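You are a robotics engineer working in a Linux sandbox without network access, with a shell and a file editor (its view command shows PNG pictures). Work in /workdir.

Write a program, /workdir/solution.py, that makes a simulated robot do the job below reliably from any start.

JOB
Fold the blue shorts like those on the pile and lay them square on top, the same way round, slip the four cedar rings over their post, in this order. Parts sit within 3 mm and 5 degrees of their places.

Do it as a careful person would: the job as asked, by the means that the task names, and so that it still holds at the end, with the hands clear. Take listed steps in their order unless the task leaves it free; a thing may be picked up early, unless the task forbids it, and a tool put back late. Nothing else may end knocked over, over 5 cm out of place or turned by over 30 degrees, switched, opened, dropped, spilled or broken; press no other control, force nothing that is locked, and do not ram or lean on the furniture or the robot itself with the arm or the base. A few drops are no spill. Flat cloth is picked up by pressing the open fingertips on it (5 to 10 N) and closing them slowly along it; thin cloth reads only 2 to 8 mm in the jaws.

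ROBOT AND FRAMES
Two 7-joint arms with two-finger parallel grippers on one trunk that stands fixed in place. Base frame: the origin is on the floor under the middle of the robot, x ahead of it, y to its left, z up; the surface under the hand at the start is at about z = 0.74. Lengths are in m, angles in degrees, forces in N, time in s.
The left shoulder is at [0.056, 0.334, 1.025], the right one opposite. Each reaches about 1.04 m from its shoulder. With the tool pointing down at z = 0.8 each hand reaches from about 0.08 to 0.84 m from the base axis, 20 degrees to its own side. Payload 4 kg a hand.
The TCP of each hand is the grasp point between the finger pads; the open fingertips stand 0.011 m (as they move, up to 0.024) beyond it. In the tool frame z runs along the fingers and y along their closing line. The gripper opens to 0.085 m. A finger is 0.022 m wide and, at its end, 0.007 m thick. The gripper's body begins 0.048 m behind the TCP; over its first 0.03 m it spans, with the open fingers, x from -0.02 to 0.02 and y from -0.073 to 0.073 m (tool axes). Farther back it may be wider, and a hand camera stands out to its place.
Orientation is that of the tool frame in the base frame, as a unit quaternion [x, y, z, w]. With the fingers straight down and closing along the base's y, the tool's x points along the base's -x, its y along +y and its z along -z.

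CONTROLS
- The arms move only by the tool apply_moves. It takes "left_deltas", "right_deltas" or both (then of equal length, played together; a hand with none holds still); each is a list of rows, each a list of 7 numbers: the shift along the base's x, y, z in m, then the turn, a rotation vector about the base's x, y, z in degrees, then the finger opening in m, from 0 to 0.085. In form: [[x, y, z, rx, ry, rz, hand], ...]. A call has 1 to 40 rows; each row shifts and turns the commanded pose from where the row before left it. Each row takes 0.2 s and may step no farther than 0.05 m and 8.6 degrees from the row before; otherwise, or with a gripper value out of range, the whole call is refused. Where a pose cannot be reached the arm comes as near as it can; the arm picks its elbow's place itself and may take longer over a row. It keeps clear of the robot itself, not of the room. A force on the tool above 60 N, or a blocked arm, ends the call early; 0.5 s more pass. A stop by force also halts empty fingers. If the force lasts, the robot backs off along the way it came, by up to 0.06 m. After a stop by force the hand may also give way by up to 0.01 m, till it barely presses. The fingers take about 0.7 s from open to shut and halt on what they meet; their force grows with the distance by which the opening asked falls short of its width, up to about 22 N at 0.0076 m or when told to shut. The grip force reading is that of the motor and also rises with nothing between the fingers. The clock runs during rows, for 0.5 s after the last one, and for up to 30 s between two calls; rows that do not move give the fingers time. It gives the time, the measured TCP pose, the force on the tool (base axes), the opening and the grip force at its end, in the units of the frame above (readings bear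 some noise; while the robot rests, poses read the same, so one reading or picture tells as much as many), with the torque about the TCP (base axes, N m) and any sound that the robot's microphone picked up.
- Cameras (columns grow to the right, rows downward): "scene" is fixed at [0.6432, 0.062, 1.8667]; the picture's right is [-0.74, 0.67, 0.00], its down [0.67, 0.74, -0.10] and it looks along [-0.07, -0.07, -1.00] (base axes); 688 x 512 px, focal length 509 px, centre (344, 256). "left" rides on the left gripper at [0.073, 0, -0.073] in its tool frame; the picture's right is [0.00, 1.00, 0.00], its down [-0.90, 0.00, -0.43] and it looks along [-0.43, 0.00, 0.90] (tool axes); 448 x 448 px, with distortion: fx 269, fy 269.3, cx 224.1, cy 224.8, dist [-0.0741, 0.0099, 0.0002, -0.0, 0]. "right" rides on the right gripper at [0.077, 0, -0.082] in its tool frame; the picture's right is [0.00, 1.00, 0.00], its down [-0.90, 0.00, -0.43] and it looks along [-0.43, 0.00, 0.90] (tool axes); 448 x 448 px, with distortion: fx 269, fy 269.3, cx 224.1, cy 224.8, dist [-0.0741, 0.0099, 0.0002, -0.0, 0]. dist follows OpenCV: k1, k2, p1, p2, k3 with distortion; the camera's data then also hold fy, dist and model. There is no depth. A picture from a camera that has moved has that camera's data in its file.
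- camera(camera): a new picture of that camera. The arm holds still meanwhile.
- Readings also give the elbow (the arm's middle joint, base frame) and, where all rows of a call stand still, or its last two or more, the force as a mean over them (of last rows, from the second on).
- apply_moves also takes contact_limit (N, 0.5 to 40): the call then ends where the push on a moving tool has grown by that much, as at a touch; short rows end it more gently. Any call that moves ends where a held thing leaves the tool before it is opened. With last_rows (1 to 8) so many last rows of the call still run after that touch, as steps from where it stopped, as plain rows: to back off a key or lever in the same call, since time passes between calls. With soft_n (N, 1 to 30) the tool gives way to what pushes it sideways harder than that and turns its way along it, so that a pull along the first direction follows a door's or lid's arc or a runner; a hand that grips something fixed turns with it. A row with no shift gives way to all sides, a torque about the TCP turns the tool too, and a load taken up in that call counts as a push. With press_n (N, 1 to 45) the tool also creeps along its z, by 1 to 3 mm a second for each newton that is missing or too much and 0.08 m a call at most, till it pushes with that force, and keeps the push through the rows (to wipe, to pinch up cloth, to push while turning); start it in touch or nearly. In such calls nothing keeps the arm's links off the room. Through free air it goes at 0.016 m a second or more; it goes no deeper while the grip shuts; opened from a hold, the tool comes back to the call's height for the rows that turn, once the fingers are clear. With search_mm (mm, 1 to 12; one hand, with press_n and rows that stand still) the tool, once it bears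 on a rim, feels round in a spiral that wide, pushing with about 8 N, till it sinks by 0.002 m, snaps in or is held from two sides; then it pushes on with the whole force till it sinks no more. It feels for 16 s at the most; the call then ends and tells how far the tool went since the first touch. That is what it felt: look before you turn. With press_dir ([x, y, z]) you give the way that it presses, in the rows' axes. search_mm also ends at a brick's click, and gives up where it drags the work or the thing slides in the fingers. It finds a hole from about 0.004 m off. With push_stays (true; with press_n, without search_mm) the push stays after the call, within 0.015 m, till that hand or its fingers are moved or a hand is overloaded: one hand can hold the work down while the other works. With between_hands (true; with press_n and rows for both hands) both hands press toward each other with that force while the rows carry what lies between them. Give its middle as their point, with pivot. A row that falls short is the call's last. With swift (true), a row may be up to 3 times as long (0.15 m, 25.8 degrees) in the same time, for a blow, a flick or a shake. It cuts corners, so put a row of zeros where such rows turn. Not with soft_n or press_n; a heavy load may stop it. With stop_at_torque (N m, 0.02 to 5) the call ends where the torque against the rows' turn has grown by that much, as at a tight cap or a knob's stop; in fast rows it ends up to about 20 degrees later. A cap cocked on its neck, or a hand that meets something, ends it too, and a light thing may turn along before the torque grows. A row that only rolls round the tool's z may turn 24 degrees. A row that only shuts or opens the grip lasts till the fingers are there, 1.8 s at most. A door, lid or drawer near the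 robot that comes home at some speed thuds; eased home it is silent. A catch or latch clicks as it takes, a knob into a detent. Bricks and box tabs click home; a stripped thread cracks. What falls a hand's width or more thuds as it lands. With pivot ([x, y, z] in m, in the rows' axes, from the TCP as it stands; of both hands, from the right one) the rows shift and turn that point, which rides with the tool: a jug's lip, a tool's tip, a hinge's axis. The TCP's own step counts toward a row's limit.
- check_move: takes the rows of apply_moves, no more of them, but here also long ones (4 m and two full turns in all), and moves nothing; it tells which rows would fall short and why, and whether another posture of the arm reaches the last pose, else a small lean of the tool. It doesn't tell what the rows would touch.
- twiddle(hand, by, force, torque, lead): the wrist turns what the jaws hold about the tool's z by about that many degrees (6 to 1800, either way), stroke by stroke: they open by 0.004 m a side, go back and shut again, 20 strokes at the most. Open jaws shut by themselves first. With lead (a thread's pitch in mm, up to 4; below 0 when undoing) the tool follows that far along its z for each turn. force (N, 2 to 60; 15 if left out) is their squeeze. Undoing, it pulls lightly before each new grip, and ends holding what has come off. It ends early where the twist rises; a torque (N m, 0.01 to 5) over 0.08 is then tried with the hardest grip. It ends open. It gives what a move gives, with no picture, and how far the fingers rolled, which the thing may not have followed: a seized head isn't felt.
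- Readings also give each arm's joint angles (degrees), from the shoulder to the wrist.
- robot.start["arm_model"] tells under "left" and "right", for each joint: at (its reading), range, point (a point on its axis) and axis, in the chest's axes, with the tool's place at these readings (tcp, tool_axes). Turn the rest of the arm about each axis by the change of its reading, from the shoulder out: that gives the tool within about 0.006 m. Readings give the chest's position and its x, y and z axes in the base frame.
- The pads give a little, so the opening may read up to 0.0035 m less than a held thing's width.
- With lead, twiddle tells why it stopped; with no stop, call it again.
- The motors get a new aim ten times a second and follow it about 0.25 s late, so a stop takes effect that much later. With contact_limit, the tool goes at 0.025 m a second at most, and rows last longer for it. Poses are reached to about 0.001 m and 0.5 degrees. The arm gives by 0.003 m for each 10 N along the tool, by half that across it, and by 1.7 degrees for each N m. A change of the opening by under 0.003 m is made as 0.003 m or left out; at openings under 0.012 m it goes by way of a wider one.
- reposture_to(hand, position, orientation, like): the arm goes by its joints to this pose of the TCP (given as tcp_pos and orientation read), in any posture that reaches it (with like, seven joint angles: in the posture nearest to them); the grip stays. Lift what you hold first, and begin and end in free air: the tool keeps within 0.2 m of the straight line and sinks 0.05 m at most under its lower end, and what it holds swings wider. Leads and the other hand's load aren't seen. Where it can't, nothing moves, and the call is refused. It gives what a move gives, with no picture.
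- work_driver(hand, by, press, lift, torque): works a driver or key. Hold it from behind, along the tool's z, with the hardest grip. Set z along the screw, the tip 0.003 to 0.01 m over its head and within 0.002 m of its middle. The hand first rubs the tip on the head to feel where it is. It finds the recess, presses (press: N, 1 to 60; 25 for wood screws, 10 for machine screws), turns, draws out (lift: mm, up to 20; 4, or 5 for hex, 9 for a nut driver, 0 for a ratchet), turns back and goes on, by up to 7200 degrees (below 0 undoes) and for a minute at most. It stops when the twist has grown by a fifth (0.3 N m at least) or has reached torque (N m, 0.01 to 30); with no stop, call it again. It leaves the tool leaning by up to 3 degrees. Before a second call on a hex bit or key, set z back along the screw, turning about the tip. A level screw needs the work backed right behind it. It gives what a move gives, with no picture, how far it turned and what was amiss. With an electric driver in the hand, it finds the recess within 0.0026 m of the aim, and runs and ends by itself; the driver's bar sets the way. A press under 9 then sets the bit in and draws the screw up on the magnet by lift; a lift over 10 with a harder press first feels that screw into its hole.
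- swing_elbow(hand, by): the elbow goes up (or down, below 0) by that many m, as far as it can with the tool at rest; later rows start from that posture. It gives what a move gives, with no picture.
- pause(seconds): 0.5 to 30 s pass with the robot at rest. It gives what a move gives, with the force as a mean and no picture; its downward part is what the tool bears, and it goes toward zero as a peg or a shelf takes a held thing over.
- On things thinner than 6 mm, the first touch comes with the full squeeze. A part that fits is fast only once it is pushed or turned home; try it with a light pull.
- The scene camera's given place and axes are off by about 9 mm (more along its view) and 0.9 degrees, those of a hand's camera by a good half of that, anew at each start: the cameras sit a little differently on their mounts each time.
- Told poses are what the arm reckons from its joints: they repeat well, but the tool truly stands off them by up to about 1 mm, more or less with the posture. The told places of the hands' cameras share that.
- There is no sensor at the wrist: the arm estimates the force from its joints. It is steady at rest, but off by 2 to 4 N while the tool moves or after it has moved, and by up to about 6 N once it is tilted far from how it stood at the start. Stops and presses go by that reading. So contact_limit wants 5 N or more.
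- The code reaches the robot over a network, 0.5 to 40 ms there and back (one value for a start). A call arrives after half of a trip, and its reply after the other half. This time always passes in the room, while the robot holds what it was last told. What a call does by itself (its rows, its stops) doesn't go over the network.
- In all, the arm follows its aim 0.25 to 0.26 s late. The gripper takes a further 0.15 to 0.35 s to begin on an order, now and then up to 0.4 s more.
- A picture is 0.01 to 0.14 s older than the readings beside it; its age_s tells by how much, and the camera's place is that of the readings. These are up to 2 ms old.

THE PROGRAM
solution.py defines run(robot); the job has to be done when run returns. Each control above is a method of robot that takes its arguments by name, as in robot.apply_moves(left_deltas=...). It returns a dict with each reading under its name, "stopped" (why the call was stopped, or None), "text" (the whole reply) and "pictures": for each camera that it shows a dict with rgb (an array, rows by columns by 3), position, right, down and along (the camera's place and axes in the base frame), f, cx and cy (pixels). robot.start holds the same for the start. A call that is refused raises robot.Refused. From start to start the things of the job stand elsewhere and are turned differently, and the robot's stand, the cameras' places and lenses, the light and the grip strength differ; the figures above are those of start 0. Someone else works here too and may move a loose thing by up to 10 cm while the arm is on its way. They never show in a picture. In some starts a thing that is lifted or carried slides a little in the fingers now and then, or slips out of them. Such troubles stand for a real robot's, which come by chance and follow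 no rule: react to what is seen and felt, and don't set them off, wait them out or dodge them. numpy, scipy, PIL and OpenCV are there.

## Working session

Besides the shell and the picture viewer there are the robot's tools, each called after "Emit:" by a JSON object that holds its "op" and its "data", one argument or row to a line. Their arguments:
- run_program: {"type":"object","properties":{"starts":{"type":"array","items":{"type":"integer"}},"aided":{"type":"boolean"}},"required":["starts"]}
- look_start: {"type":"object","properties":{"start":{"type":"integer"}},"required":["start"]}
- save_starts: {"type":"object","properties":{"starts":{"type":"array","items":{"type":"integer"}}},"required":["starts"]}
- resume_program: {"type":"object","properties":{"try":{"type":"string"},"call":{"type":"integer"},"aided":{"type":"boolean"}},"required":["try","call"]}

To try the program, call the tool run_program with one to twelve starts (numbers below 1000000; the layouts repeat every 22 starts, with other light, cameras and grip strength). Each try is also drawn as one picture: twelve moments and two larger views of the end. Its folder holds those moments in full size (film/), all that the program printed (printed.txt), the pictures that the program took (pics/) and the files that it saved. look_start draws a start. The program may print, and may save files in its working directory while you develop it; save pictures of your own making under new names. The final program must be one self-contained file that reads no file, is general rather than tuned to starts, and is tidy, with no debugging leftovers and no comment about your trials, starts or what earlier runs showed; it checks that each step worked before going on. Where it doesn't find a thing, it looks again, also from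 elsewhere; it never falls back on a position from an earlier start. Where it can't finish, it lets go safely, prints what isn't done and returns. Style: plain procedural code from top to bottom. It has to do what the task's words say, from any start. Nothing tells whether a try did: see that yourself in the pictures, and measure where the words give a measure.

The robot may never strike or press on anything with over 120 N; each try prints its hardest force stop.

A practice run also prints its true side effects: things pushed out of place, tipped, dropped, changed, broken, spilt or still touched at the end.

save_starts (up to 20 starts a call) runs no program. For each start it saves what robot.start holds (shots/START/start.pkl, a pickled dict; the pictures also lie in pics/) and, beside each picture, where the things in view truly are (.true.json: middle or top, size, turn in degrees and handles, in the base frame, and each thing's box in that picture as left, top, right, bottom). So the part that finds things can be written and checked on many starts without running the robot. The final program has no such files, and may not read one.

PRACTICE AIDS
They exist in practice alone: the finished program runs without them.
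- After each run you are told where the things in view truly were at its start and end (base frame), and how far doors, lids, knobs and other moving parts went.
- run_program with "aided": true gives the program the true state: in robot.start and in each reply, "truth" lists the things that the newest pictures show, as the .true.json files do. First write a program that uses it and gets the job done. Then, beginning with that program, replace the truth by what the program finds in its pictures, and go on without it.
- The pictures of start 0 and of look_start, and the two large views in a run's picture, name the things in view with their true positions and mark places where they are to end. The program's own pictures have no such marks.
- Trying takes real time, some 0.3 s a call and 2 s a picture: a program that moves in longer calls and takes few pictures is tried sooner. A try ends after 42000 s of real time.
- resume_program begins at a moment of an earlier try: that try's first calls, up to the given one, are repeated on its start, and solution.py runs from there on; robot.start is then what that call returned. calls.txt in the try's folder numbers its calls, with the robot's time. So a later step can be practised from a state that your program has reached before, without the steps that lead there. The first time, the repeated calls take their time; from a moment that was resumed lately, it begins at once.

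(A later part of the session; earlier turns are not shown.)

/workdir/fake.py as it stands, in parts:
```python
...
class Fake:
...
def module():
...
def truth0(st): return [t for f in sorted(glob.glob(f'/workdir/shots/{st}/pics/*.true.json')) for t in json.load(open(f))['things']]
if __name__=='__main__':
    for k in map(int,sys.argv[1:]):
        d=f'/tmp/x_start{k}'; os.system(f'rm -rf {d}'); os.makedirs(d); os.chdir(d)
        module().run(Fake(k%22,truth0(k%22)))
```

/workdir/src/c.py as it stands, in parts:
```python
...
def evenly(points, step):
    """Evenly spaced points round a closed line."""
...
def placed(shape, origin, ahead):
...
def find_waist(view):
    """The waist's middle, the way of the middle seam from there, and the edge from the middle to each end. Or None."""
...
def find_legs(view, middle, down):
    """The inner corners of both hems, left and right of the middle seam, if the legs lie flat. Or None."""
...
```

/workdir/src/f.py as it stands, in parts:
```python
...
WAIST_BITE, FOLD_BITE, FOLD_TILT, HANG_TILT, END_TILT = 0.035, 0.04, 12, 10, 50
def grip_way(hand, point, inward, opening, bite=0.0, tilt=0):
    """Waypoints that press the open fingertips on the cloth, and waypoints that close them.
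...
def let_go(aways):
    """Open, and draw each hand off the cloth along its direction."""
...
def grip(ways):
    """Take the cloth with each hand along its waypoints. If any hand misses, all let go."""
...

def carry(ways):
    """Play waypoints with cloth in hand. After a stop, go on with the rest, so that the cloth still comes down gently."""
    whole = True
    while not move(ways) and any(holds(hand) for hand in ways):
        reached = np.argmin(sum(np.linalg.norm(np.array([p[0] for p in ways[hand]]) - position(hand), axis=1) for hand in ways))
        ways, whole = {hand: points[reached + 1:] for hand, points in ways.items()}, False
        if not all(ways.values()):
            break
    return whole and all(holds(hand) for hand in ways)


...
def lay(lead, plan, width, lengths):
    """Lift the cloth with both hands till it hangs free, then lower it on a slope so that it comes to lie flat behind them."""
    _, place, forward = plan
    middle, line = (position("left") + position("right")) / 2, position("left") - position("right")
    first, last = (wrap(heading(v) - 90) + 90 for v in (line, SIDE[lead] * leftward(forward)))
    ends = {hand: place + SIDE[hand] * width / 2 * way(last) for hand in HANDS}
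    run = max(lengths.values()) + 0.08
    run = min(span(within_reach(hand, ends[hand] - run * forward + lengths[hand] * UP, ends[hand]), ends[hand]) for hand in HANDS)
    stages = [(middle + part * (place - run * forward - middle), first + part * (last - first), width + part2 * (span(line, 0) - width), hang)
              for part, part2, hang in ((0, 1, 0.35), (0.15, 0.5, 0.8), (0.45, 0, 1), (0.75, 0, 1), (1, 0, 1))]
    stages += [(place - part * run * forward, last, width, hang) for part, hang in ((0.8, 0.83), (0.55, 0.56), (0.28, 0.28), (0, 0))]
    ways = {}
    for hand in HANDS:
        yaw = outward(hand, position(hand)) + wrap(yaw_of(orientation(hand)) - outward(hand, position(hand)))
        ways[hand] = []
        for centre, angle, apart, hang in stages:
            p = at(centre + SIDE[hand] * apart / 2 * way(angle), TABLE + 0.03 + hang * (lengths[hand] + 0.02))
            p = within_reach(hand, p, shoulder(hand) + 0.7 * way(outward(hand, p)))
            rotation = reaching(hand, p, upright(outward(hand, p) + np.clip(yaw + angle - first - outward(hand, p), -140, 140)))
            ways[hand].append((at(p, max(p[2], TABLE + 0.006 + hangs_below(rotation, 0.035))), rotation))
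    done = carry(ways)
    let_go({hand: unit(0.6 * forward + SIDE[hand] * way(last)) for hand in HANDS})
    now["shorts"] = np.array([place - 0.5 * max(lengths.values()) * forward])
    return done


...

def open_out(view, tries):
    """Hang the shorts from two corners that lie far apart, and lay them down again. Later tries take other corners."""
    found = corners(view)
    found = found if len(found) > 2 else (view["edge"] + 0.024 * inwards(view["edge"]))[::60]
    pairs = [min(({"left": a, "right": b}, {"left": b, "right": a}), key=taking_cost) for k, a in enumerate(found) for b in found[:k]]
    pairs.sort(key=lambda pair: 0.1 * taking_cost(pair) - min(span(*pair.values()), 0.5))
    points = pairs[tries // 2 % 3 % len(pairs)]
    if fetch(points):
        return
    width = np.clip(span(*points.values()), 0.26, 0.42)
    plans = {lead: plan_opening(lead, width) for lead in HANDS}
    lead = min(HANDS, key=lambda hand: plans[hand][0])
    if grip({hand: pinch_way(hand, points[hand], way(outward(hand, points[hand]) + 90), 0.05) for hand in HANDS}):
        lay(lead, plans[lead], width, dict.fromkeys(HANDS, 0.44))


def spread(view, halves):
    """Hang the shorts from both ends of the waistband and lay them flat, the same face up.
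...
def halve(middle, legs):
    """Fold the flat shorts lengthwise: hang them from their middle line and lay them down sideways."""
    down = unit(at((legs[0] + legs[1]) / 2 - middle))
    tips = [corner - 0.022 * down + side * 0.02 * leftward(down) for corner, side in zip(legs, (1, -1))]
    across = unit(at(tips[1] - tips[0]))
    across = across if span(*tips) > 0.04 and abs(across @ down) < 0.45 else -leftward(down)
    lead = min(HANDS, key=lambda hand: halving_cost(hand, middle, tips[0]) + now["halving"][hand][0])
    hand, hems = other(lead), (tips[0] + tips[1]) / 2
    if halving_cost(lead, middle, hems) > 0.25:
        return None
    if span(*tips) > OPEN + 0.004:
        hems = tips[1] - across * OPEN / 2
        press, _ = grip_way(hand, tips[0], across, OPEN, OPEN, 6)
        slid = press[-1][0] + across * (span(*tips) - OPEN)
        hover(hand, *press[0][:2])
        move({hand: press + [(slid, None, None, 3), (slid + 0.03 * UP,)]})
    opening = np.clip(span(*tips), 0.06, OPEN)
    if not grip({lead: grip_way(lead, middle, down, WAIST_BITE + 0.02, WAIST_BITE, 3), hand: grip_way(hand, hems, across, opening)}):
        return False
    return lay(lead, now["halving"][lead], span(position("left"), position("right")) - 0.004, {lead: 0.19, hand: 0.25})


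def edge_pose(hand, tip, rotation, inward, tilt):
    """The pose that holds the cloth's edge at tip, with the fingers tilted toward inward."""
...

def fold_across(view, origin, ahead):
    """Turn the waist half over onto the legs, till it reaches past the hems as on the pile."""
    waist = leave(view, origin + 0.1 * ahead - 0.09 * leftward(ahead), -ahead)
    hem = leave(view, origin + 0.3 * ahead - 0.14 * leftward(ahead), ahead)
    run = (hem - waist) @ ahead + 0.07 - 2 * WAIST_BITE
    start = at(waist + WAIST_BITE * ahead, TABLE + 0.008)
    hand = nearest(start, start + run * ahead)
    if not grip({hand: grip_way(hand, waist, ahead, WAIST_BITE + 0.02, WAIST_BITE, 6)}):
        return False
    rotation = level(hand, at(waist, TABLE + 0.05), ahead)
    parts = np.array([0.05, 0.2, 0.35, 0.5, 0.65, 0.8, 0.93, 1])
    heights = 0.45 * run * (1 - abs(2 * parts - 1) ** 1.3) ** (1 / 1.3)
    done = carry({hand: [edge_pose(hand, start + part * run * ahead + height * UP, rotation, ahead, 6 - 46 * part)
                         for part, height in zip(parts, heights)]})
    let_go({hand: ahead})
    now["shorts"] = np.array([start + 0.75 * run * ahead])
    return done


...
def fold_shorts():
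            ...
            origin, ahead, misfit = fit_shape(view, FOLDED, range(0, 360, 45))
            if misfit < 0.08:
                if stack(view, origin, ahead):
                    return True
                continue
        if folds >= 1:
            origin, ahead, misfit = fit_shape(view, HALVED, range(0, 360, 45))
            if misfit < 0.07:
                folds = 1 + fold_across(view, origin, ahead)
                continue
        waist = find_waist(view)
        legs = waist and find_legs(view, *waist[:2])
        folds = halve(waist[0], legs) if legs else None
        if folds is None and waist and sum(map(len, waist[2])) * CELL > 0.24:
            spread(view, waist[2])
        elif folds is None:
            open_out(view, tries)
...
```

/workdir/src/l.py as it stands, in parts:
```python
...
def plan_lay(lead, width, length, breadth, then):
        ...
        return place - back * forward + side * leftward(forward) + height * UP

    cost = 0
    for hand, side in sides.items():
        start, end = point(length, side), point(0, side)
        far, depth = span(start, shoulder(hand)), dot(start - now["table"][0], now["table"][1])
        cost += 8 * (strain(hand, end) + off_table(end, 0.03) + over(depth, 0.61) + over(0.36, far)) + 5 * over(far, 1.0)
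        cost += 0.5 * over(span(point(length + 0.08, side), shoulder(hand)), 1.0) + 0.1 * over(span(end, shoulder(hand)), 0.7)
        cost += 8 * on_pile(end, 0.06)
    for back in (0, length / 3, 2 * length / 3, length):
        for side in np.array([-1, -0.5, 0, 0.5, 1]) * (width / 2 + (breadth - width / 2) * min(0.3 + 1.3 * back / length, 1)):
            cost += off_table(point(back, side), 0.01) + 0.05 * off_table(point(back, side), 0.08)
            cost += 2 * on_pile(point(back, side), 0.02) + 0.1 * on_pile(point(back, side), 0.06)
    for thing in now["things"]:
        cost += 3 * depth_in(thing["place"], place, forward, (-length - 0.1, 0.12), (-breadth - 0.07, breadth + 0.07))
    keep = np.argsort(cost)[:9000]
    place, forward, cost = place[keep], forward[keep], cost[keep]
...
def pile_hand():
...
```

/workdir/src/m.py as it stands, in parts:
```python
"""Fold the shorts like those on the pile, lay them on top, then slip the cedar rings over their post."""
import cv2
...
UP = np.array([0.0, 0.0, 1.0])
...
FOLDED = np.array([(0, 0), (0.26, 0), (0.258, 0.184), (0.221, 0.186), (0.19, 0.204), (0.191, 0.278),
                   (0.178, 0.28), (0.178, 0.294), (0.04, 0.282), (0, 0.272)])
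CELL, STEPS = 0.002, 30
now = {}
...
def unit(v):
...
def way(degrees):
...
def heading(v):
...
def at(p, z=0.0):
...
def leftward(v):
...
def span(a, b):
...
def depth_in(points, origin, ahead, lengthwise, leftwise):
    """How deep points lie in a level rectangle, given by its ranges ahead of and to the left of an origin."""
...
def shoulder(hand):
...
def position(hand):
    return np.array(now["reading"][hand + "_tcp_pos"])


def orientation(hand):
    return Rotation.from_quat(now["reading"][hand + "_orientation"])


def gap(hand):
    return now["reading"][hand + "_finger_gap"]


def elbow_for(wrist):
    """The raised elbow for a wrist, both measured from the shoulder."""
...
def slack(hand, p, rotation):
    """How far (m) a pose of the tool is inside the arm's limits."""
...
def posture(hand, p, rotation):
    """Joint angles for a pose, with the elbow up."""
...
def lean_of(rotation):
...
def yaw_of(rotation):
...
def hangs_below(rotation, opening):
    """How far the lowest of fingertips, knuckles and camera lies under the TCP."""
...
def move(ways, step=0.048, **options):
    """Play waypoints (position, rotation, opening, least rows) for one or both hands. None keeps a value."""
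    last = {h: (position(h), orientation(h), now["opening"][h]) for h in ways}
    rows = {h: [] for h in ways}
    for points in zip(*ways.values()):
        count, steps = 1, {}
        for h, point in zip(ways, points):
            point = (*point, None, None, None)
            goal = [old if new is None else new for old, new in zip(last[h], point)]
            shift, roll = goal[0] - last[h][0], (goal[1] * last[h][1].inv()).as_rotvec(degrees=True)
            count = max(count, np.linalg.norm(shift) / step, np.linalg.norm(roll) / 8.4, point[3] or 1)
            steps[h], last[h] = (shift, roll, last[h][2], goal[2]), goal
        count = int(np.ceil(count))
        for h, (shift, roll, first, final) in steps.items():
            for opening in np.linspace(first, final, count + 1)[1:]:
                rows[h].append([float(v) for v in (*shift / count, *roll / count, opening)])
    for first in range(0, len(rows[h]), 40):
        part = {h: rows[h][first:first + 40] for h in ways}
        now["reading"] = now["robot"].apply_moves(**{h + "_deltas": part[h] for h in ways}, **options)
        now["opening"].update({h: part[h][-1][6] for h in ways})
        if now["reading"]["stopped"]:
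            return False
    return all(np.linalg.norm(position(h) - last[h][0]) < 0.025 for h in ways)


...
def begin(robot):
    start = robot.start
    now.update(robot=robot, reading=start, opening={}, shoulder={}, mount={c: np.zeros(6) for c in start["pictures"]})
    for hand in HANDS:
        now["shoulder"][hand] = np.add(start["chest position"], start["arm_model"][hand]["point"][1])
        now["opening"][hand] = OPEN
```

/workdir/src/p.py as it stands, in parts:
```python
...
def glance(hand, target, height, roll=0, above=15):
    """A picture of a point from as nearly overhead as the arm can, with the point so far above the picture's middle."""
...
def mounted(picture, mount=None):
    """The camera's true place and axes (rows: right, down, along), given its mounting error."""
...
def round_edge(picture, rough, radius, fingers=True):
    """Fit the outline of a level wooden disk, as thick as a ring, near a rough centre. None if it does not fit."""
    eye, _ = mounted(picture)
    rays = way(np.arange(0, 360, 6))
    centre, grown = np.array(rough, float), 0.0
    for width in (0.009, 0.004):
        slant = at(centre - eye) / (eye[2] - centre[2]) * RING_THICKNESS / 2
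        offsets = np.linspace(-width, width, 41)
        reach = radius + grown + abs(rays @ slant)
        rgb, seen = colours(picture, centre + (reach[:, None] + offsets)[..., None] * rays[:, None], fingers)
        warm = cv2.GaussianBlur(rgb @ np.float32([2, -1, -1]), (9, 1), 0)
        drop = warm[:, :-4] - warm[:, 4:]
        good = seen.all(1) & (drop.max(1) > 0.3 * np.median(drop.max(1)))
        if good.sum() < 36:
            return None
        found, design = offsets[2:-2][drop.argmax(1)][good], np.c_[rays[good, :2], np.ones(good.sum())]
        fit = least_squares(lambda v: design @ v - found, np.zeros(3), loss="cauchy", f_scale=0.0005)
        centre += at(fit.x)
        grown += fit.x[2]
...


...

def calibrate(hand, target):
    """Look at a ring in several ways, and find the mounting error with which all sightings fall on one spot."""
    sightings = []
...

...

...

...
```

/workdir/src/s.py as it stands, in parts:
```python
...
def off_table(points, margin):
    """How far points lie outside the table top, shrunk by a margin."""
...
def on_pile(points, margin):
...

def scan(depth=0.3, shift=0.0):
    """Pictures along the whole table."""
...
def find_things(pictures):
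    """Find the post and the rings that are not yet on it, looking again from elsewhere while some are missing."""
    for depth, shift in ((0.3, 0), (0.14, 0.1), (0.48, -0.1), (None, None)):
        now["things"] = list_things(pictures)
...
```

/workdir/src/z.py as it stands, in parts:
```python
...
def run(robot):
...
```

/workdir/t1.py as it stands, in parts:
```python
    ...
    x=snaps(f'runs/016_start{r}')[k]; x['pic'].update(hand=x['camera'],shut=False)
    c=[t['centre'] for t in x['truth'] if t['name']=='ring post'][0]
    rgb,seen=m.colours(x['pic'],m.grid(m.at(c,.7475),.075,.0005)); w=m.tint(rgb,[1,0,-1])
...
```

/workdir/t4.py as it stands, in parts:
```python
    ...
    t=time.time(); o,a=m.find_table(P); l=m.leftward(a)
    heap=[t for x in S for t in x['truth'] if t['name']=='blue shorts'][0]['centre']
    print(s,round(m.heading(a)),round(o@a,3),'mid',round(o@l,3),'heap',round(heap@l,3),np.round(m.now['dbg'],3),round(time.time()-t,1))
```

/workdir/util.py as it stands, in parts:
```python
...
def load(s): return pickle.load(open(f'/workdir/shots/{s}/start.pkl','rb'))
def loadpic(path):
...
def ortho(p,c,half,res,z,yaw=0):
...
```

```bash
cd /workdir; python - <<'E'
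s=open('src/f.py').read()
s=s.replace('''    done = carry(ways)
    let_go({hand: unit(0.6''','''    carry(ways)
    let_go({hand: unit(0.6''').replace('''    now["shorts"] = np.array([place - 0.5 * max(lengths.values()) * forward])
    return done
''','''    now["shorts"] = np.array([place - 0.5 * max(lengths.values()) * forward])
''')
s=s.replace('''> 0.25:
        return None''','''> 0.25:
        return False''')
s=s.replace('''    if not grip({lead: grip_way(lead, middle, down, WAIST_BITE + 0.02, WAIST_BITE, 3), hand: grip_way(hand, hems, across, opening)}):
        return False
    return lay(lead, now["halving"][lead], span(position("left"), position("right")) - 0.004, {lead: 0.19, hand: 0.25})
''','''    if grip({lead: grip_way(lead, middle, down, WAIST_BITE + 0.02, WAIST_BITE, 3), hand: grip_way(hand, hems, across, opening)}):
        lay(lead, now["halving"][lead], span(position("left"), position("right")) - 0.004, {lead: 0.19, hand: 0.25})
    return True
''')
s=s.replace('''WAIST_BITE, 6)}):
        return False''','''WAIST_BITE, 6)}):
        return''').replace('''    done = carry({hand: [edge_pose(hand, start + part * run * ahead + height * UP, rotation, ahead, 6 - 46 * part)
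                         for part''','''    carry({hand: [edge_pose(hand, start + part * run * ahead + height * UP, rotation, ahead, 6 - 46 * part)
                  for part''').replace('''0.75 * run * ahead])
    return done
''','''0.75 * run * ahead])
''')
a=s.index('                folds = 1 + fold_across')
s=s[:a]+'''                fold_across(view, origin, ahead)
                folds = 2
                continue
        waist = find_waist(view)
        legs = waist and find_legs(view, *waist[:2])
        folds = 0
        if legs and halve(waist[0], legs):
            folds = 1
        elif waist and sum(map(len, waist[2])) * CELL > 0.24:
            spread(view, waist[2])
        else:
            open_out(view, tries)
            tries += 1
    return False
'''
open('src/f.py','w').write(s)
E
cat > src/d.py <<'E'


# ---------------------------------------------------------------- dev
import time, os, pickle, traceback
T0 = time.time()
def fmt(x):
    if isinstance(x, (np.ndarray, float, np.floating)): return np.round(np.asarray(x, float), 3).tolist()
    if isinstance(x, (tuple, list)): return [fmt(y) for y in x]
    if isinstance(x, dict): return '<view>' if 'mask' in x else '<pic>' if 'rgb' in x else {k: fmt(v) for k, v in x.items()}
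    if isinstance(x, Rotation): return 'R'
    return x
def log(*a):
    with open("log.txt", "a") as f: print(*[fmt(x) for x in a], file=f)
def note(tag, *hands):
    r = now["reading"]
    extra = [l for l in r['text'].split('\n') if l and not l.startswith(('stops so far', 'left_', 'right_', 'chest', 'time_s')) and 'allow a turn' not in l]
    log(f"   {tag} t={r['time_s']} real={time.time()-T0:.0f}", *[f"{h[0]}:{np.round(r[h+'_tcp_pos'],3).tolist()} lean{lean_of(orientation(h)):.0f} F{r[h+'_force']} g{r[h+'_finger_gap']}" for h in hands], extra or '')
_move, _travel = move, travel
def move(ways, **k):
    ok = _move(ways, **k); note('move' if ok else 'MOVE!', *ways); return ok
def travel(hand, p, rotation):
    ok = _travel(hand, p, rotation)
    if not ok: note('TRAVEL!', hand); log('   wanted', p)
    return ok
def photo(hand):
    r = now["robot"].camera(camera=hand); now["looked"] = hand; now["n"] = now.get("n", 0) + 1
    p = dict(r["pictures"][hand], camera=hand, gap=gap(hand))
    for t in r.get("truth") or []:
        if t["name"] == "blue shorts": now["true"] = t
    pickle.dump(dict(pic=p, truth=r.get("truth"), mount=now["mount"][hand], t=r["time_s"]), open(f"s{now['n']:03d}.pkl", "wb"))
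    return p
def scene(tag):
    r = now["robot"].camera(camera="scene"); now["n"] = now.get("n", 0) + 1
    pickle.dump(dict(pic=dict(r["pictures"]["scene"], camera="scene"), truth=r.get("truth"), t=r["time_s"]), open(f"s{now['n']:03d}_{tag}.pkl", "wb"))
_look = look
def look(*a, **k):
    v = _look(*a, **k); now["v"] = now.get("v", 0) + 1
    log("VIEW", now["v"], "pic", now["n"], v and v["area"], {k: now.get("true", {}).get(k) for k in ("own_corners", "neck", "top_z", "lies_open")})
    if v: np.savez_compressed(f"v{now['v']:02d}.npz", origin=v["points"][0, 0], rgb=np.clip(v["rgb"], 0, 255).astype(np.uint8), mask=v["mask"])
    return v
def traced(name, args=True, result=True):
    f = globals()[name]
    def g(*a, **k):
        if args: log(">", name, f"real={time.time()-T0:.0f}", *(a if args is True else args(*a)))
        r = f(*a, **k)
        if result: log("<", name, r if result is True else result(r))
        return r
    globals()[name] = g
for n in ("calibrate", "shift", "thread", "lay", "halve", "stack", "fold_across", "open_out", "drag", "make_room", "return_post", "thread_rings"): traced(n)
for n in ("fit_shape", "find_legs", "find_table", "list_things", "plan_halving", "plan_spreading", "grip", "spot", "fold_shorts"): traced(n, False)
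traced("find_waist", False, lambda r: r and (r[0], r[1], [len(h) * CELL for h in r[2]]))
traced("spread", lambda *a: (), False)
_survey = survey
def survey():
    ok = _survey(); log("SURVEY", ok, now["mount"], now.get("pile")); pickle.dump({k: now.get(k) for k in ("table", "pile", "mount", "things")}, open("world.pkl", "wb")); return ok
_carry = carry
def carry(ways):
    ok = _carry(ways)
    if len(ways) == 1: scene("carry")
    return ok
START = int(os.getcwd().split("start")[-1].split("_")[0])
E
cat > src/v1.py <<'E'
STEPS = 8
FOLD_BITE, FOLD_TILT, HANG_TILT, END_TILT = [(.04, 12, 10, 50), (.05, 10, 10, 50), (.04, 20, 55, 55), (.03, 15, 0, 45)][{0:0,1:1,2:2,3:3,6:0,8:1,9:2,11:3,14:0,15:1,17:2,20:3}.get(START % 22, 0)]
_stack = stack
def stack(*a):
    ok = _stack(*a)
    c = placed(FOLDED, *now["pile"]).mean(0); look(c, .42, .04, pile=True); glance(pile_hand(), c, .3, 60); scene("end")
    return True
E
cat > all.sh <<'E'
#!/bin/bash
cd /workdir; ./mk.sh src/m.py src/p.py src/c.py src/s.py src/r.py src/l.py src/f.py src/z.py "$@"
E
chmod +x all.sh; ./all.sh src/d.py src/v1.py
cat > world.py <<'E'
# a drawn stand-in world, for dry runs of the whole program
import sys,os,pickle,json,glob,importlib.util,time,numpy as np,cv2
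from scipy.spatial.transform import Rotation as Rot
from fake import Fake,module,truth0
from util import loadpic,ortho
TAB={0:(0,.43),1:(0,.46),2:(44,.56),3:(-45,.516),4:(0,.416),6:(0,.42),7:(44,.52),8:(0,.42),9:(0,.46),10:(-45,.504),11:(0,.42),13:(45,.568),14:(45,.5),15:(0,.42),16:(0,.42),17:(0,.42),19:(0,.42),20:(-45,.516),21:(0,.42)}
PILES=pickle.load(open('/workdir/piles.pkl','rb'))
def sprite(run,k,origin,hd,flip=False):
    p=loadpic(sorted(glob.glob(f'/workdir/runs/{run}/pics/*scene.png'))[k]); im=ortho(p,origin,.6,.002,.745,hd); f=im.astype(float)
    m=((f[...,2]-f[...,0])/(f.sum(-1)+20)>.08).astype(np.uint8); n,l,st,_=cv2.connectedComponentsWithStats(cv2.morphologyEx(m,cv2.MORPH_OPEN,np.ones((7,7)))); m=l==1+st[1:,4].argmax() if k>1 else l==l[300,300]
    return (im[:,::-1],m[:,::-1]) if flip else (im,m)
SPR={'heap':sprite('015_start11',1,(.687,-.011),0),'open':sprite('015_start231',3,(.53,0),180),'flat':sprite('015_start11',5,(.745,-.12),-90)}
class World(Fake):
    def __init__(s,st,m):
        super().__init__(st); s.m=m; T=truth0(st); a,d=TAB[st]; s.A=m.way(a); s.L=m.leftward(s.A); heap=m.at(np.array([t for t in T if t['name']=='blue shorts'][0]['centre']))
        s.O=s.A*d+s.L*(heap@s.L); s.cloth=('heap',heap,s.A); s.pile=(m.at(np.r_[PILES[st][0][:2],0]),m.way(PILES[st][1])); s.rings=[]
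        for t in T:
            if t['name']=='ring post': s.post=m.at(np.array(t['centre']),.7475)
            if t['name']=='cedar ring' and all(m.span(np.array(t['centre']),r)>.01 for r in s.rings): s.rings.append(m.at(np.array(t['centre']),.7475))
        for u,v in ((.06,-.3),(.07,.5),(.45,.3),(.06,-.55)):
            p=m.at(s.O+s.A*u+s.L*v,.7475)
            if len(s.rings)<4 and all(m.span(p,r)>.1 for r in s.rings+[s.post]): s.rings.append(p)
        s.held={}; s.warn={}; s.op={'left':.085,'right':.085}; s.pics=0
        s.mount={h:np.random.RandomState(st+k).randn(6)*[.003,.003,.012,.006,.006,.006] for k,h in enumerate(m.HANDS)}
        u,v=np.meshgrid(np.arange(448)+.5,np.arange(448)+.5); p=s.start['pictures']['left']; s.rays={}
        for h in m.HANDS:
            p=s.start['pictures'][h]; K=np.array([[p['f'],0,p['cx']],[0,p['fy'],p['cy']],[0,0,1]]); xy=cv2.undistortPoints(np.dstack([u,v]).reshape(-1,1,2),K,np.array(p['dist'])).reshape(448,448,2); s.rays[h]=np.dstack([xy,np.ones((448,448))])
    def pose(s,h): return np.array(s.r[h+'_tcp_pos']),Rot.from_quat(s.r[h+'_orientation'])
    def flag(s,kind,v):
        who=[f.function for f in __import__('inspect').stack(0) if f.function in ('open_out','spread','halve','fold_across','stack','shift','thread','calibrate','look','scan','drag')][-1:]
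        k=(kind,*who); s.warn[k]=round(max(s.warn.get(k,0),float(v)),3)
    def check(s):
        m=s.m; pts={}
        for h in m.HANDS:
            p,R=s.pose(h); sl=m.slack(h,p,R); z=R.apply(m.UP)
            if sl<-.008: s.flag('reach',-sl)
            low=.74-(p[2]-m.hangs_below(R,s.op[h]))
            if low>.006 and m.depth_in(p,s.O,s.A,(0,.72),(-.8,.8)): s.flag('low',low)
            if (p-s.O)@s.A>.65: s.flag('wall',(p-s.O)@s.A)
            if abs(m.posture(h,p,R)[6])>165: s.flag('j7',abs(m.posture(h,p,R)[6]))
            w=p-.3095*z; e=m.shoulder(h)+m.elbow_for(w-m.shoulder(h)); pts[h]=np.vstack([np.linspace(p-.03*z,w,6),np.linspace(w,e,5)])
        d=np.linalg.norm(pts['left'][:,None]-pts['right'],axis=-1).min()
        if d<.15: s.flag('close',.15-d)
    def apply_moves(s,left_deltas=None,right_deltas=None,**kw):
        m=s.m; D={h:d for h,d in (('left',left_deltas),('right',right_deltas)) if d}; assert len({len(d) for d in D.values()})==1 and len(list(D.values())[0])<=40
        for k in range(len(list(D.values())[0])):
            t=s.r['time_s']; Fake.apply_moves(s,**{h+'_deltas':[d[k]] for h,d in D.items()}); s.r['time_s']=t+.2
            for h,d in D.items():
                p,R=s.pose(h); g=s.op[h]=d[k][6]
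                if h in s.held:
                    o,off,w=s.held[h]
                    if o is not None: o[:]=p+R.apply(off)
                    if g>w+.003: del s.held[h]
                else:
                    for o,w,z in [(r,.042,0) for r in s.rings]+[(s.post,.011,.055)]:
                        if g<w and np.linalg.norm(o+z*m.UP-p)<.03: s.held[h]=(o,R.inv().apply(o-p),w)
                    if g<.006 and h not in s.held: s.held[h]=(None,0,.006)
                s.r[h+'_finger_gap']=s.held[h][2] if h in s.held else g
            s.check()
        s.r['time_s']=round(s.r['time_s']+.5,1); return s.r
    def reposture_to(s,**k):
        r=Fake.reposture_to(s,**k); s.check(); return r
    def camera(s,camera):
        m=s.m; pic=dict(s.start['pictures'][camera]); s.pics+=1
        if camera!='scene':
            p,R=s.pose(camera); ax=R.apply([[0,1,0],[-.9018,0,-.432],[-.432,0,.9018]]); pic.update(position=p+R.apply([.075,0,-.078]),right=ax[0],down=ax[1],along=ax[2])
            eye,ax=m.mounted(dict(pic,camera=camera),s.mount[camera]); ray=(s.rays[camera]@ax).astype(np.float32); ray[...,2]=np.minimum(ray[...,2],-.01)
            hit=lambda z: eye+ray*((z-eye[2])/ray[...,2:]); im=np.zeros((448,448,3),np.uint8)+np.uint8([110,112,115]); P=hit(.74)
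            im[m.depth_in(P,s.O,s.A,(0,.72),(-.8,.8))>0]=(215,205,185)
            def poly(shape,o,a,zs):
                if eye[2]<.8: return
                for z in zs:
                    Q=m.at(m.placed(m.evenly(shape,.01),m.at(o),a),z); c=(Q-eye)@ax.T
                    if c[:,2].min()<.03 or abs(c[:,:2]/c[:,2:]).max()>2: continue
                    uv=cv2.projectPoints(c,np.zeros(3),np.zeros(3),np.array([[pic['f'],0,pic['cx']],[0,pic['fy'],pic['cy']],[0,0,1]]),np.array(pic['dist']))[0]-.5
                    cv2.fillPoly(im,[np.round(uv*16).astype(np.int32)],col,cv2.LINE_AA,4)
            col=(75,100,160); poly(m.FOLDED,*s.pile,(.74,.755,.77)); kind,o,a=s.cloth
            if kind in SPR:
                P=hit(.745); mx,my=(300-((P-o)@m.leftward(a))/.002-.5).astype(np.float32),(300-((P-o)@a)/.002-.5).astype(np.float32)
                k=cv2.remap(SPR[kind][1].astype(np.uint8),mx,my,cv2.INTER_NEAREST)>0; im[k]=cv2.remap(np.ascontiguousarray(SPR[kind][0]),mx,my,cv2.INTER_LINEAR)[k]
            elif kind!='none': poly(getattr(m,kind),o,a,(.74,.748))
            circ=m.way(np.arange(0,360,10))[:,:2]; col=(205,150,80); poly(circ*.042,s.post,s.A,s.post[2]+np.linspace(-.0075,.0075,4))
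            for r in s.rings: col=(160,70,50); poly(circ*.021,r,s.A,r[2]+np.linspace(-.0075,.0075,4))
            pic['rgb']=cv2.GaussianBlur(im,(0,0),.5)
        return {**s.r,'pictures':{camera:pic},'truth':None}
if __name__=='__main__':
  for st in map(int,sys.argv[1:]):
    d=f'/tmp/x_start{st}'; os.system(f'rm -rf {d}'); os.makedirs(d); os.chdir(d); m=module(); w=World(st,m); t=time.time(); out=[]
    def wrap(name,after):
        f=getattr(m,name)
        def g(*a):
            r=f(*a); after(*a); return r
        setattr(m,name,g)
    def laid(lead,plan,width,lengths):
        c,p,f=plan; p=m.at(p); kind='HALVED' if min(lengths.values())<.3 else {'heap':'open'}.get(w.cloth[0],'flat')
        w.cloth=(kind,p+f*.01+m.leftward(f)*.23,-m.leftward(f)) if kind=='HALVED' else (kind,p,f)
        out.append(f"{kind}:{lead[0]} c{c:.2f} u{(p-w.O)@w.A:.2f} v{(p-w.O)@w.L:.2f} h{m.wrap(m.heading(f)-m.heading(w.A)):.0f}")
    wrap('lay',laid); wrap('fold_across',lambda v,o,a:setattr(w,'cloth',('FOLDED',o+a*.265,a))); wrap('stack',lambda *a:setattr(w,'cloth',('none',0,0)))
    wrap('drag',lambda p,g:(out.append('drag'),setattr(w,'cloth',(w.cloth[0],w.cloth[1]+m.at(g-p),w.cloth[2]))))
    m.run(w)
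    print(st,*out,sep=' | '); print('   ',w.warn,'rings',[round(float(m.span(r,w.post))*1000,1) for r in w.rings],'pile',np.round(m.span(m.now['pile'][0],w.pile[0]),4),f"t={w.r['time_s']} pics={w.pics} cpu={time.time()-t:.0f}",flush=True)
E
timeout 550 python world.py 11 2>&1 | tail -20; grep -v "^   move" /tmp/x_start11/log.txt | cut -c1-250 | head -70
```

```text
11 | open:l c0.09 u0.49 v0.12 h15 | flat:r c0.07 u0.07 v-0.02 h-165 | HALVED:r c0.03 u0.03 v0.06 h-180
    {('j7', 'scan'): 168.471, ('j7', 'calibrate'): 180.0, ('reach', 'open_out'): 0.012, ('reach', 'halve'): 0.032, ('close', 'halve'): 0.041} rings [1.0, 1.2, 0.9, 1.2] pile 0.0002 t=405.1 pics=64 cpu=20
< find_table [[0.498, 0.063, 0.74], [0.998, -0.07, -0.0]]
< find_table [[0.412, -0.01, 0.74], [1.0, 0.0, 0.0]]
< list_things [{'kind': 'post', 'place': [0.747, 0.388, 0.747]}, {'kind': 'ring', 'place': [0.482, -0.494, 0.748]}, {'kind': 'ring', 'place': [0.48, 0.231, 0.748]}]
< list_things [{'kind': 'post', 'place': [0.747, 0.388, 0.747]}, {'kind': 'ring', 'place': [0.615, 0.487, 0.748]}, {'kind': 'ring', 'place': [0.482, -0.493, 0.748]}, {'kind': 'ring', 'place': [0.479, 0.23, 0.748]}]
< list_things [{'kind': 'post', 'place': [0.747, 0.388, 0.747]}, {'kind': 'ring', 'place': [0.479, 0.231, 0.748]}, {'kind': 'ring', 'place': [0.485, -0.492, 0.748]}, {'kind': 'ring', 'place': [0.615, 0.487, 0.748]}, {'kind': 'ring', 'place': [0.529, 
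> calibrate real=6 right [0.529, -0.317, 0.748]
< calibrate True
> calibrate real=6 left [0.615, 0.487, 0.748]
< calibrate True
< find_table [[0.42, -0.01, 0.74], [1.0, 0.0, 0.0]]
< list_things [{'kind': 'post', 'place': [0.757, 0.384, 0.747]}, {'kind': 'ring', 'place': [0.489, 0.225, 0.748]}, {'kind': 'ring', 'place': [0.491, -0.492, 0.748]}, {'kind': 'ring', 'place': [0.625, 0.481, 0.748]}, {'kind': 'ring', 'place': [0.537, 
VIEW 1 pic 25 0.069 {'own_corners': None, 'neck': None, 'top_z': None, 'lies_open': None}
VIEW 2 pic 26 0.043 {'own_corners': None, 'neck': None, 'top_z': None, 'lies_open': None}
< fit_shape [[0.724, -0.245, 0.74], [0.986, -0.165, -0.0], 0.004]
< fit_shape [[0.745, 0.19, 0.74], [0.463, -0.887, 0.0], 0.069]
SURVEY True {'scene': [0.0, 0.0, 0.0, 0.0, 0.0, 0.0], 'right': [0.001, -0.003, 0.003, -0.009, 0.004, -0.009], 'left': [0.005, -0.001, -0.006, -0.017, -0.0, -0.003]} [[0.724, -0.245, 0.74], [0.986, -0.165, -0.0]]
> make_room real=11
> shift real=11 left {'kind': 'post', 'place': [0.757, 0.384, 0.747]} [0.73, 0.55, 0.747]
< spot [0.756, 0.383, 0.747]
< shift True
> shift real=12 left {'kind': 'ring', 'place': [0.489, 0.225, 0.748]} [0.55, 0.55, 0.748]
< spot [0.489, 0.225, 0.748]
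< shift True
> shift real=12 left {'kind': 'ring', 'place': [0.625, 0.481, 0.748]} [0.59, 0.63, 0.748]
< spot [0.624, 0.481, 0.748]
< shift True
> shift real=12 right {'kind': 'ring', 'place': [0.537, -0.319, 0.748]} [0.55, -0.43, 0.748]
< spot [0.536, -0.319, 0.748]
< shift True
< make_room True
< plan_halving [0.043, [0.71, 0.09, 0.74], [0.991, -0.131, 0.0]]
< plan_halving [0.031, [0.45, 0.05, 0.74], [-1.0, 0.0, 0.0]]
< plan_spreading [0.141, [0.89, -0.03, 0.74], [0.793, -0.609, 0.0]]
< plan_spreading [0.05, [0.49, -0.03, 0.74], [-0.966, -0.259, 0.0]]
VIEW 3 pic 31 0.048 {'own_corners': None, 'neck': None, 'top_z': None, 'lies_open': None}
< find_waist None
> open_out real=14 <view> 0
< grip True
> lay real=15 left [0.09, [0.91, 0.11, 0.74], [0.966, 0.259, 0.0]] 0.261 {'left': 0.44, 'right': 0.44}
< lay None
< open_out None
VIEW 4 pic 32 0.139 {'own_corners': None, 'neck': None, 'top_z': None, 'lies_open': None}
< find_waist [[0.561, 0.088, 0.745], [0.982, -0.189, -0.0], [0.184, 0.184]]
< find_legs None
> spread real=15
< plan_spreading [0.226, [0.83, -0.05, 0.74], [0.5, -0.866, 0.0]]
< plan_spreading [0.068, [0.49, -0.03, 0.74], [-0.966, -0.259, 0.0]]
< grip True
> lay real=17 right [0.068, [0.49, -0.03, 0.74], [-0.966, -0.259, 0.0]] 0.295 {'left': 0.44, 'right': 0.44}
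< lay None
VIEW 5 pic 35 0.195 {'own_corners': None, 'neck': None, 'top_z': None, 'lies_open': None}
< find_waist [[0.515, -0.035, 0.745], [0.955, 0.295, 0.0], [0.176, 0.172]]
< find_legs [[0.945, 0.143, 0.745], [0.964, 0.046, 0.745]]
> halve real=17 [0.515, -0.035, 0.745] [[0.945, 0.143, 0.745], [0.964, 0.046, 0.745]]
< grip True
> lay real=17 right [0.031, [0.45, 0.05, 0.74], [-1.0, 0.0, 0.0]] 0.393 {'right': 0.19, 'left': 0.25}
< lay None
< halve True
VIEW 6 pic 37 0.112 {'own_corners': None, 'neck': None, 'top_z': None, 'lies_open': None}
< fit_shape [[0.44, -0.18, 0.74], [-0.0, 1.0, 0.0], 0.004]
> fold_across real=18 <view> [0.44, -0.18, 0.74] [-0.0, 1.0, 0.0]
< grip True
< fold_across None
VIEW 7 pic 39 0.067 {'own_corners': None, 'neck': None, 'top_z': None, 'lies_open': None}
< fit_shape [[0.44, 0.085, 0.74], [-0.002, 1.0, 0.0], 0.006]
> stack real=18 <view> [0.44, 0.085, 0.74] [-0.002, 1.0, 0.0]
< grip True
< stack True
VIEW 8 pic 43 0.065 {'own_corners': None, 'neck': None, 'top_z': None, 'lies_open': None}
< fold_shorts True
```

```bash
cd /workdir; python - <<'E'
s=open('world.py').read()
s=s.replace("k=(kind,*who); s.warn[k]=round(max(s.warn.get(k,0),float(v)),3)","k=(kind,*who); s.warn[k]=round(max(s.warn.get(k,0),float(v)),3)\n        if kind!='j7': s.m.log('WARN',k,float(v),*[(s.pose(h)[0],round(s.m.lean_of(s.pose(h)[1])),round(s.m.yaw_of(s.pose(h)[1]))) for h in s.m.HANDS])")
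open('world.py','w').write(s)
s=open('src/s.py').read()
s=s.replace("def scan(depth=0.3, shift=0.0)","def scan(depth=0.21, shift=0.0)").replace("((0.3, 0), (0.14, 0.1), (0.48, -0.1), (None, None))","((0.21, 0), (0.42, -0.1), (0.12, 0.15), (None, None))")
open('src/s.py','w').write(s)
s=open('src/l.py').read()
s=s.replace("cost += 8 * on_pile(end, 0.06)","cost += 8 * on_pile(end, 0.06) + 0.4 * off_table(end, 0.1)")
open('src/l.py','w').write(s)
E
./all.sh src/d.py src/v1.py; python world.py 11 2>&1 | tail -20; grep "WARN\|> lay\|list_things" /tmp/x_start11/log.txt | cut -c1-200 | head -40
```

```text
11 | open:l c0.18 u0.51 v0.11 h15 | flat:r c0.16 u0.10 v0.01 h-165 | HALVED:r c0.08 u0.06 v0.03 h172
    {('j7', 'scan'): 168.471, ('reach', 'open_out'): 0.011, ('reach', 'halve'): 0.033, ('close', 'halve'): 0.061, ('reach', 'fold_across'): 0.018} rings [0.9, 1.0, 0.8, 1.4] pile 0.0001 t=375.1 pics=57 cpu=15
< list_things [{'kind': 'post', 'place': [0.746, 0.388, 0.747]}, {'kind': 'ring', 'place': [0.616, 0.488, 0.748]}, {'kind': 'ring', 'place': [0.53, -0.322, 0.748]}, {'kind': 'ring', 'place': [0.483, -
< list_things [{'kind': 'post', 'place': [0.757, 0.383, 0.747]}, {'kind': 'ring', 'place': [0.625, 0.481, 0.748]}, {'kind': 'ring', 'place': [0.537, -0.319, 0.748]}, {'kind': 'ring', 'place': [0.491, 
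> lay real=10 left [0.183, [0.926, 0.102, 0.74], [0.966, 0.259, 0.0]] 0.261 {'left': 0.44, 'right': 0.44}
WARN ['reach', 'open_out'] 0.011 [[0.903, 0.266, 0.796], 24, -83] [[0.989, -0.052, 0.798], 50, -32]
> lay real=12 right [0.157, [0.522, -0.004, 0.74], [-0.966, -0.259, 0.0]] 0.295 {'left': 0.44, 'right': 0.44}
WARN ['reach', 'halve'] 0.013 [[0.964, 0.124, 0.759], 42, 15] [[0.388, -0.565, 1.025], 0, -35]
WARN ['reach', 'halve'] 0.023 [[0.968, 0.107, 0.759], 42, 15] [[0.388, -0.565, 1.025], 0, -35]
WARN ['reach', 'halve'] 0.033 [[0.972, 0.09, 0.759], 42, 15] [[0.388, -0.565, 1.025], 0, -35]
WARN ['reach', 'halve'] 0.032 [[0.972, 0.09, 0.789], 42, 15] [[0.388, -0.565, 1.025], 0, -35]
WARN ['reach', 'halve'] 0.018 [[0.972, 0.09, 0.826], 45, 15] [[0.388, -0.565, 1.025], 0, -35]
WARN ['close', 'halve'] 0.045 [[0.967, 0.087, 0.9], 62, 13] [[0.553, -0.007, 0.9], 3, 106]
WARN ['close', 'halve'] 0.046 [[0.967, 0.087, 0.852], 62, 13] [[0.553, -0.007, 0.855], 3, 106]
WARN ['close', 'halve'] 0.047 [[0.967, 0.087, 0.805], 62, 13] [[0.553, -0.007, 0.811], 3, 106]
WARN ['close', 'halve'] 0.047 [[0.967, 0.087, 0.784], 62, 13] [[0.553, -0.007, 0.79], 3, 106]
WARN ['close', 'halve'] 0.047 [[0.967, 0.087, 0.763], 62, 13] [[0.553, -0.007, 0.769], 3, 106]
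WARN ['close', 'halve'] 0.047 [[0.967, 0.087, 0.755], 62, 13] [[0.553, -0.007, 0.761], 3, 106]
WARN ['close', 'halve'] 0.053 [[0.961, 0.085, 0.758], 62, 13] [[0.559, -0.006, 0.763], 3, 106]
WARN ['close', 'halve'] 0.056 [[0.957, 0.084, 0.76], 62, 13] [[0.566, -0.004, 0.764], 3, 106]
WARN ['close', 'halve'] 0.061 [[0.956, 0.084, 0.761], 62, 13] [[0.572, -0.002, 0.764], 3, 106]
WARN ['close', 'halve'] 0.061 [[0.956, 0.084, 0.761], 62, 13] [[0.572, -0.002, 0.764], 3, 106]
> lay real=12 right [0.085, [0.483, 0.017, 0.74], [-0.991, 0.131, 0.0]] 0.389 {'right': 0.19, 'left': 0.25}
WARN ['close', 'halve'] 0.041 [[0.956, 0.084, 0.787], 57, 13] [[0.572, -0.002, 0.784], 2, 106]
WARN ['close', 'halve'] 0.013 [[0.956, 0.084, 0.813], 52, 13] [[0.572, -0.002, 0.804], 2, 106]
WARN ['reach', 'fold_across'] 0.018 [[0.534, -0.217, 0.813], 7, -8] [[0.388, -0.565, 1.025], 0, -35]
WARN ['reach', 'fold_across'] 0.016 [[0.534, -0.217, 0.792], 7, -8] [[0.388, -0.565, 1.025], 0, -35]
WARN ['reach', 'fold_across'] 0.014 [[0.534, -0.217, 0.771], 7, -8] [[0.388, -0.565, 1.025], 0, -35]
WARN ['reach', 'fold_across'] 0.013 [[0.534, -0.217, 0.763], 7, -8] [[0.388, -0.565, 1.025], 0, -35]
WARN ['reach', 'fold_across'] 0.009 [[0.534, -0.211, 0.764], 7, -8] [[0.388, -0.565, 1.025], 0, -35]
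< list_things [{'kind': 'post', 'place': [0.757, 0.382, 0.747]}]
```

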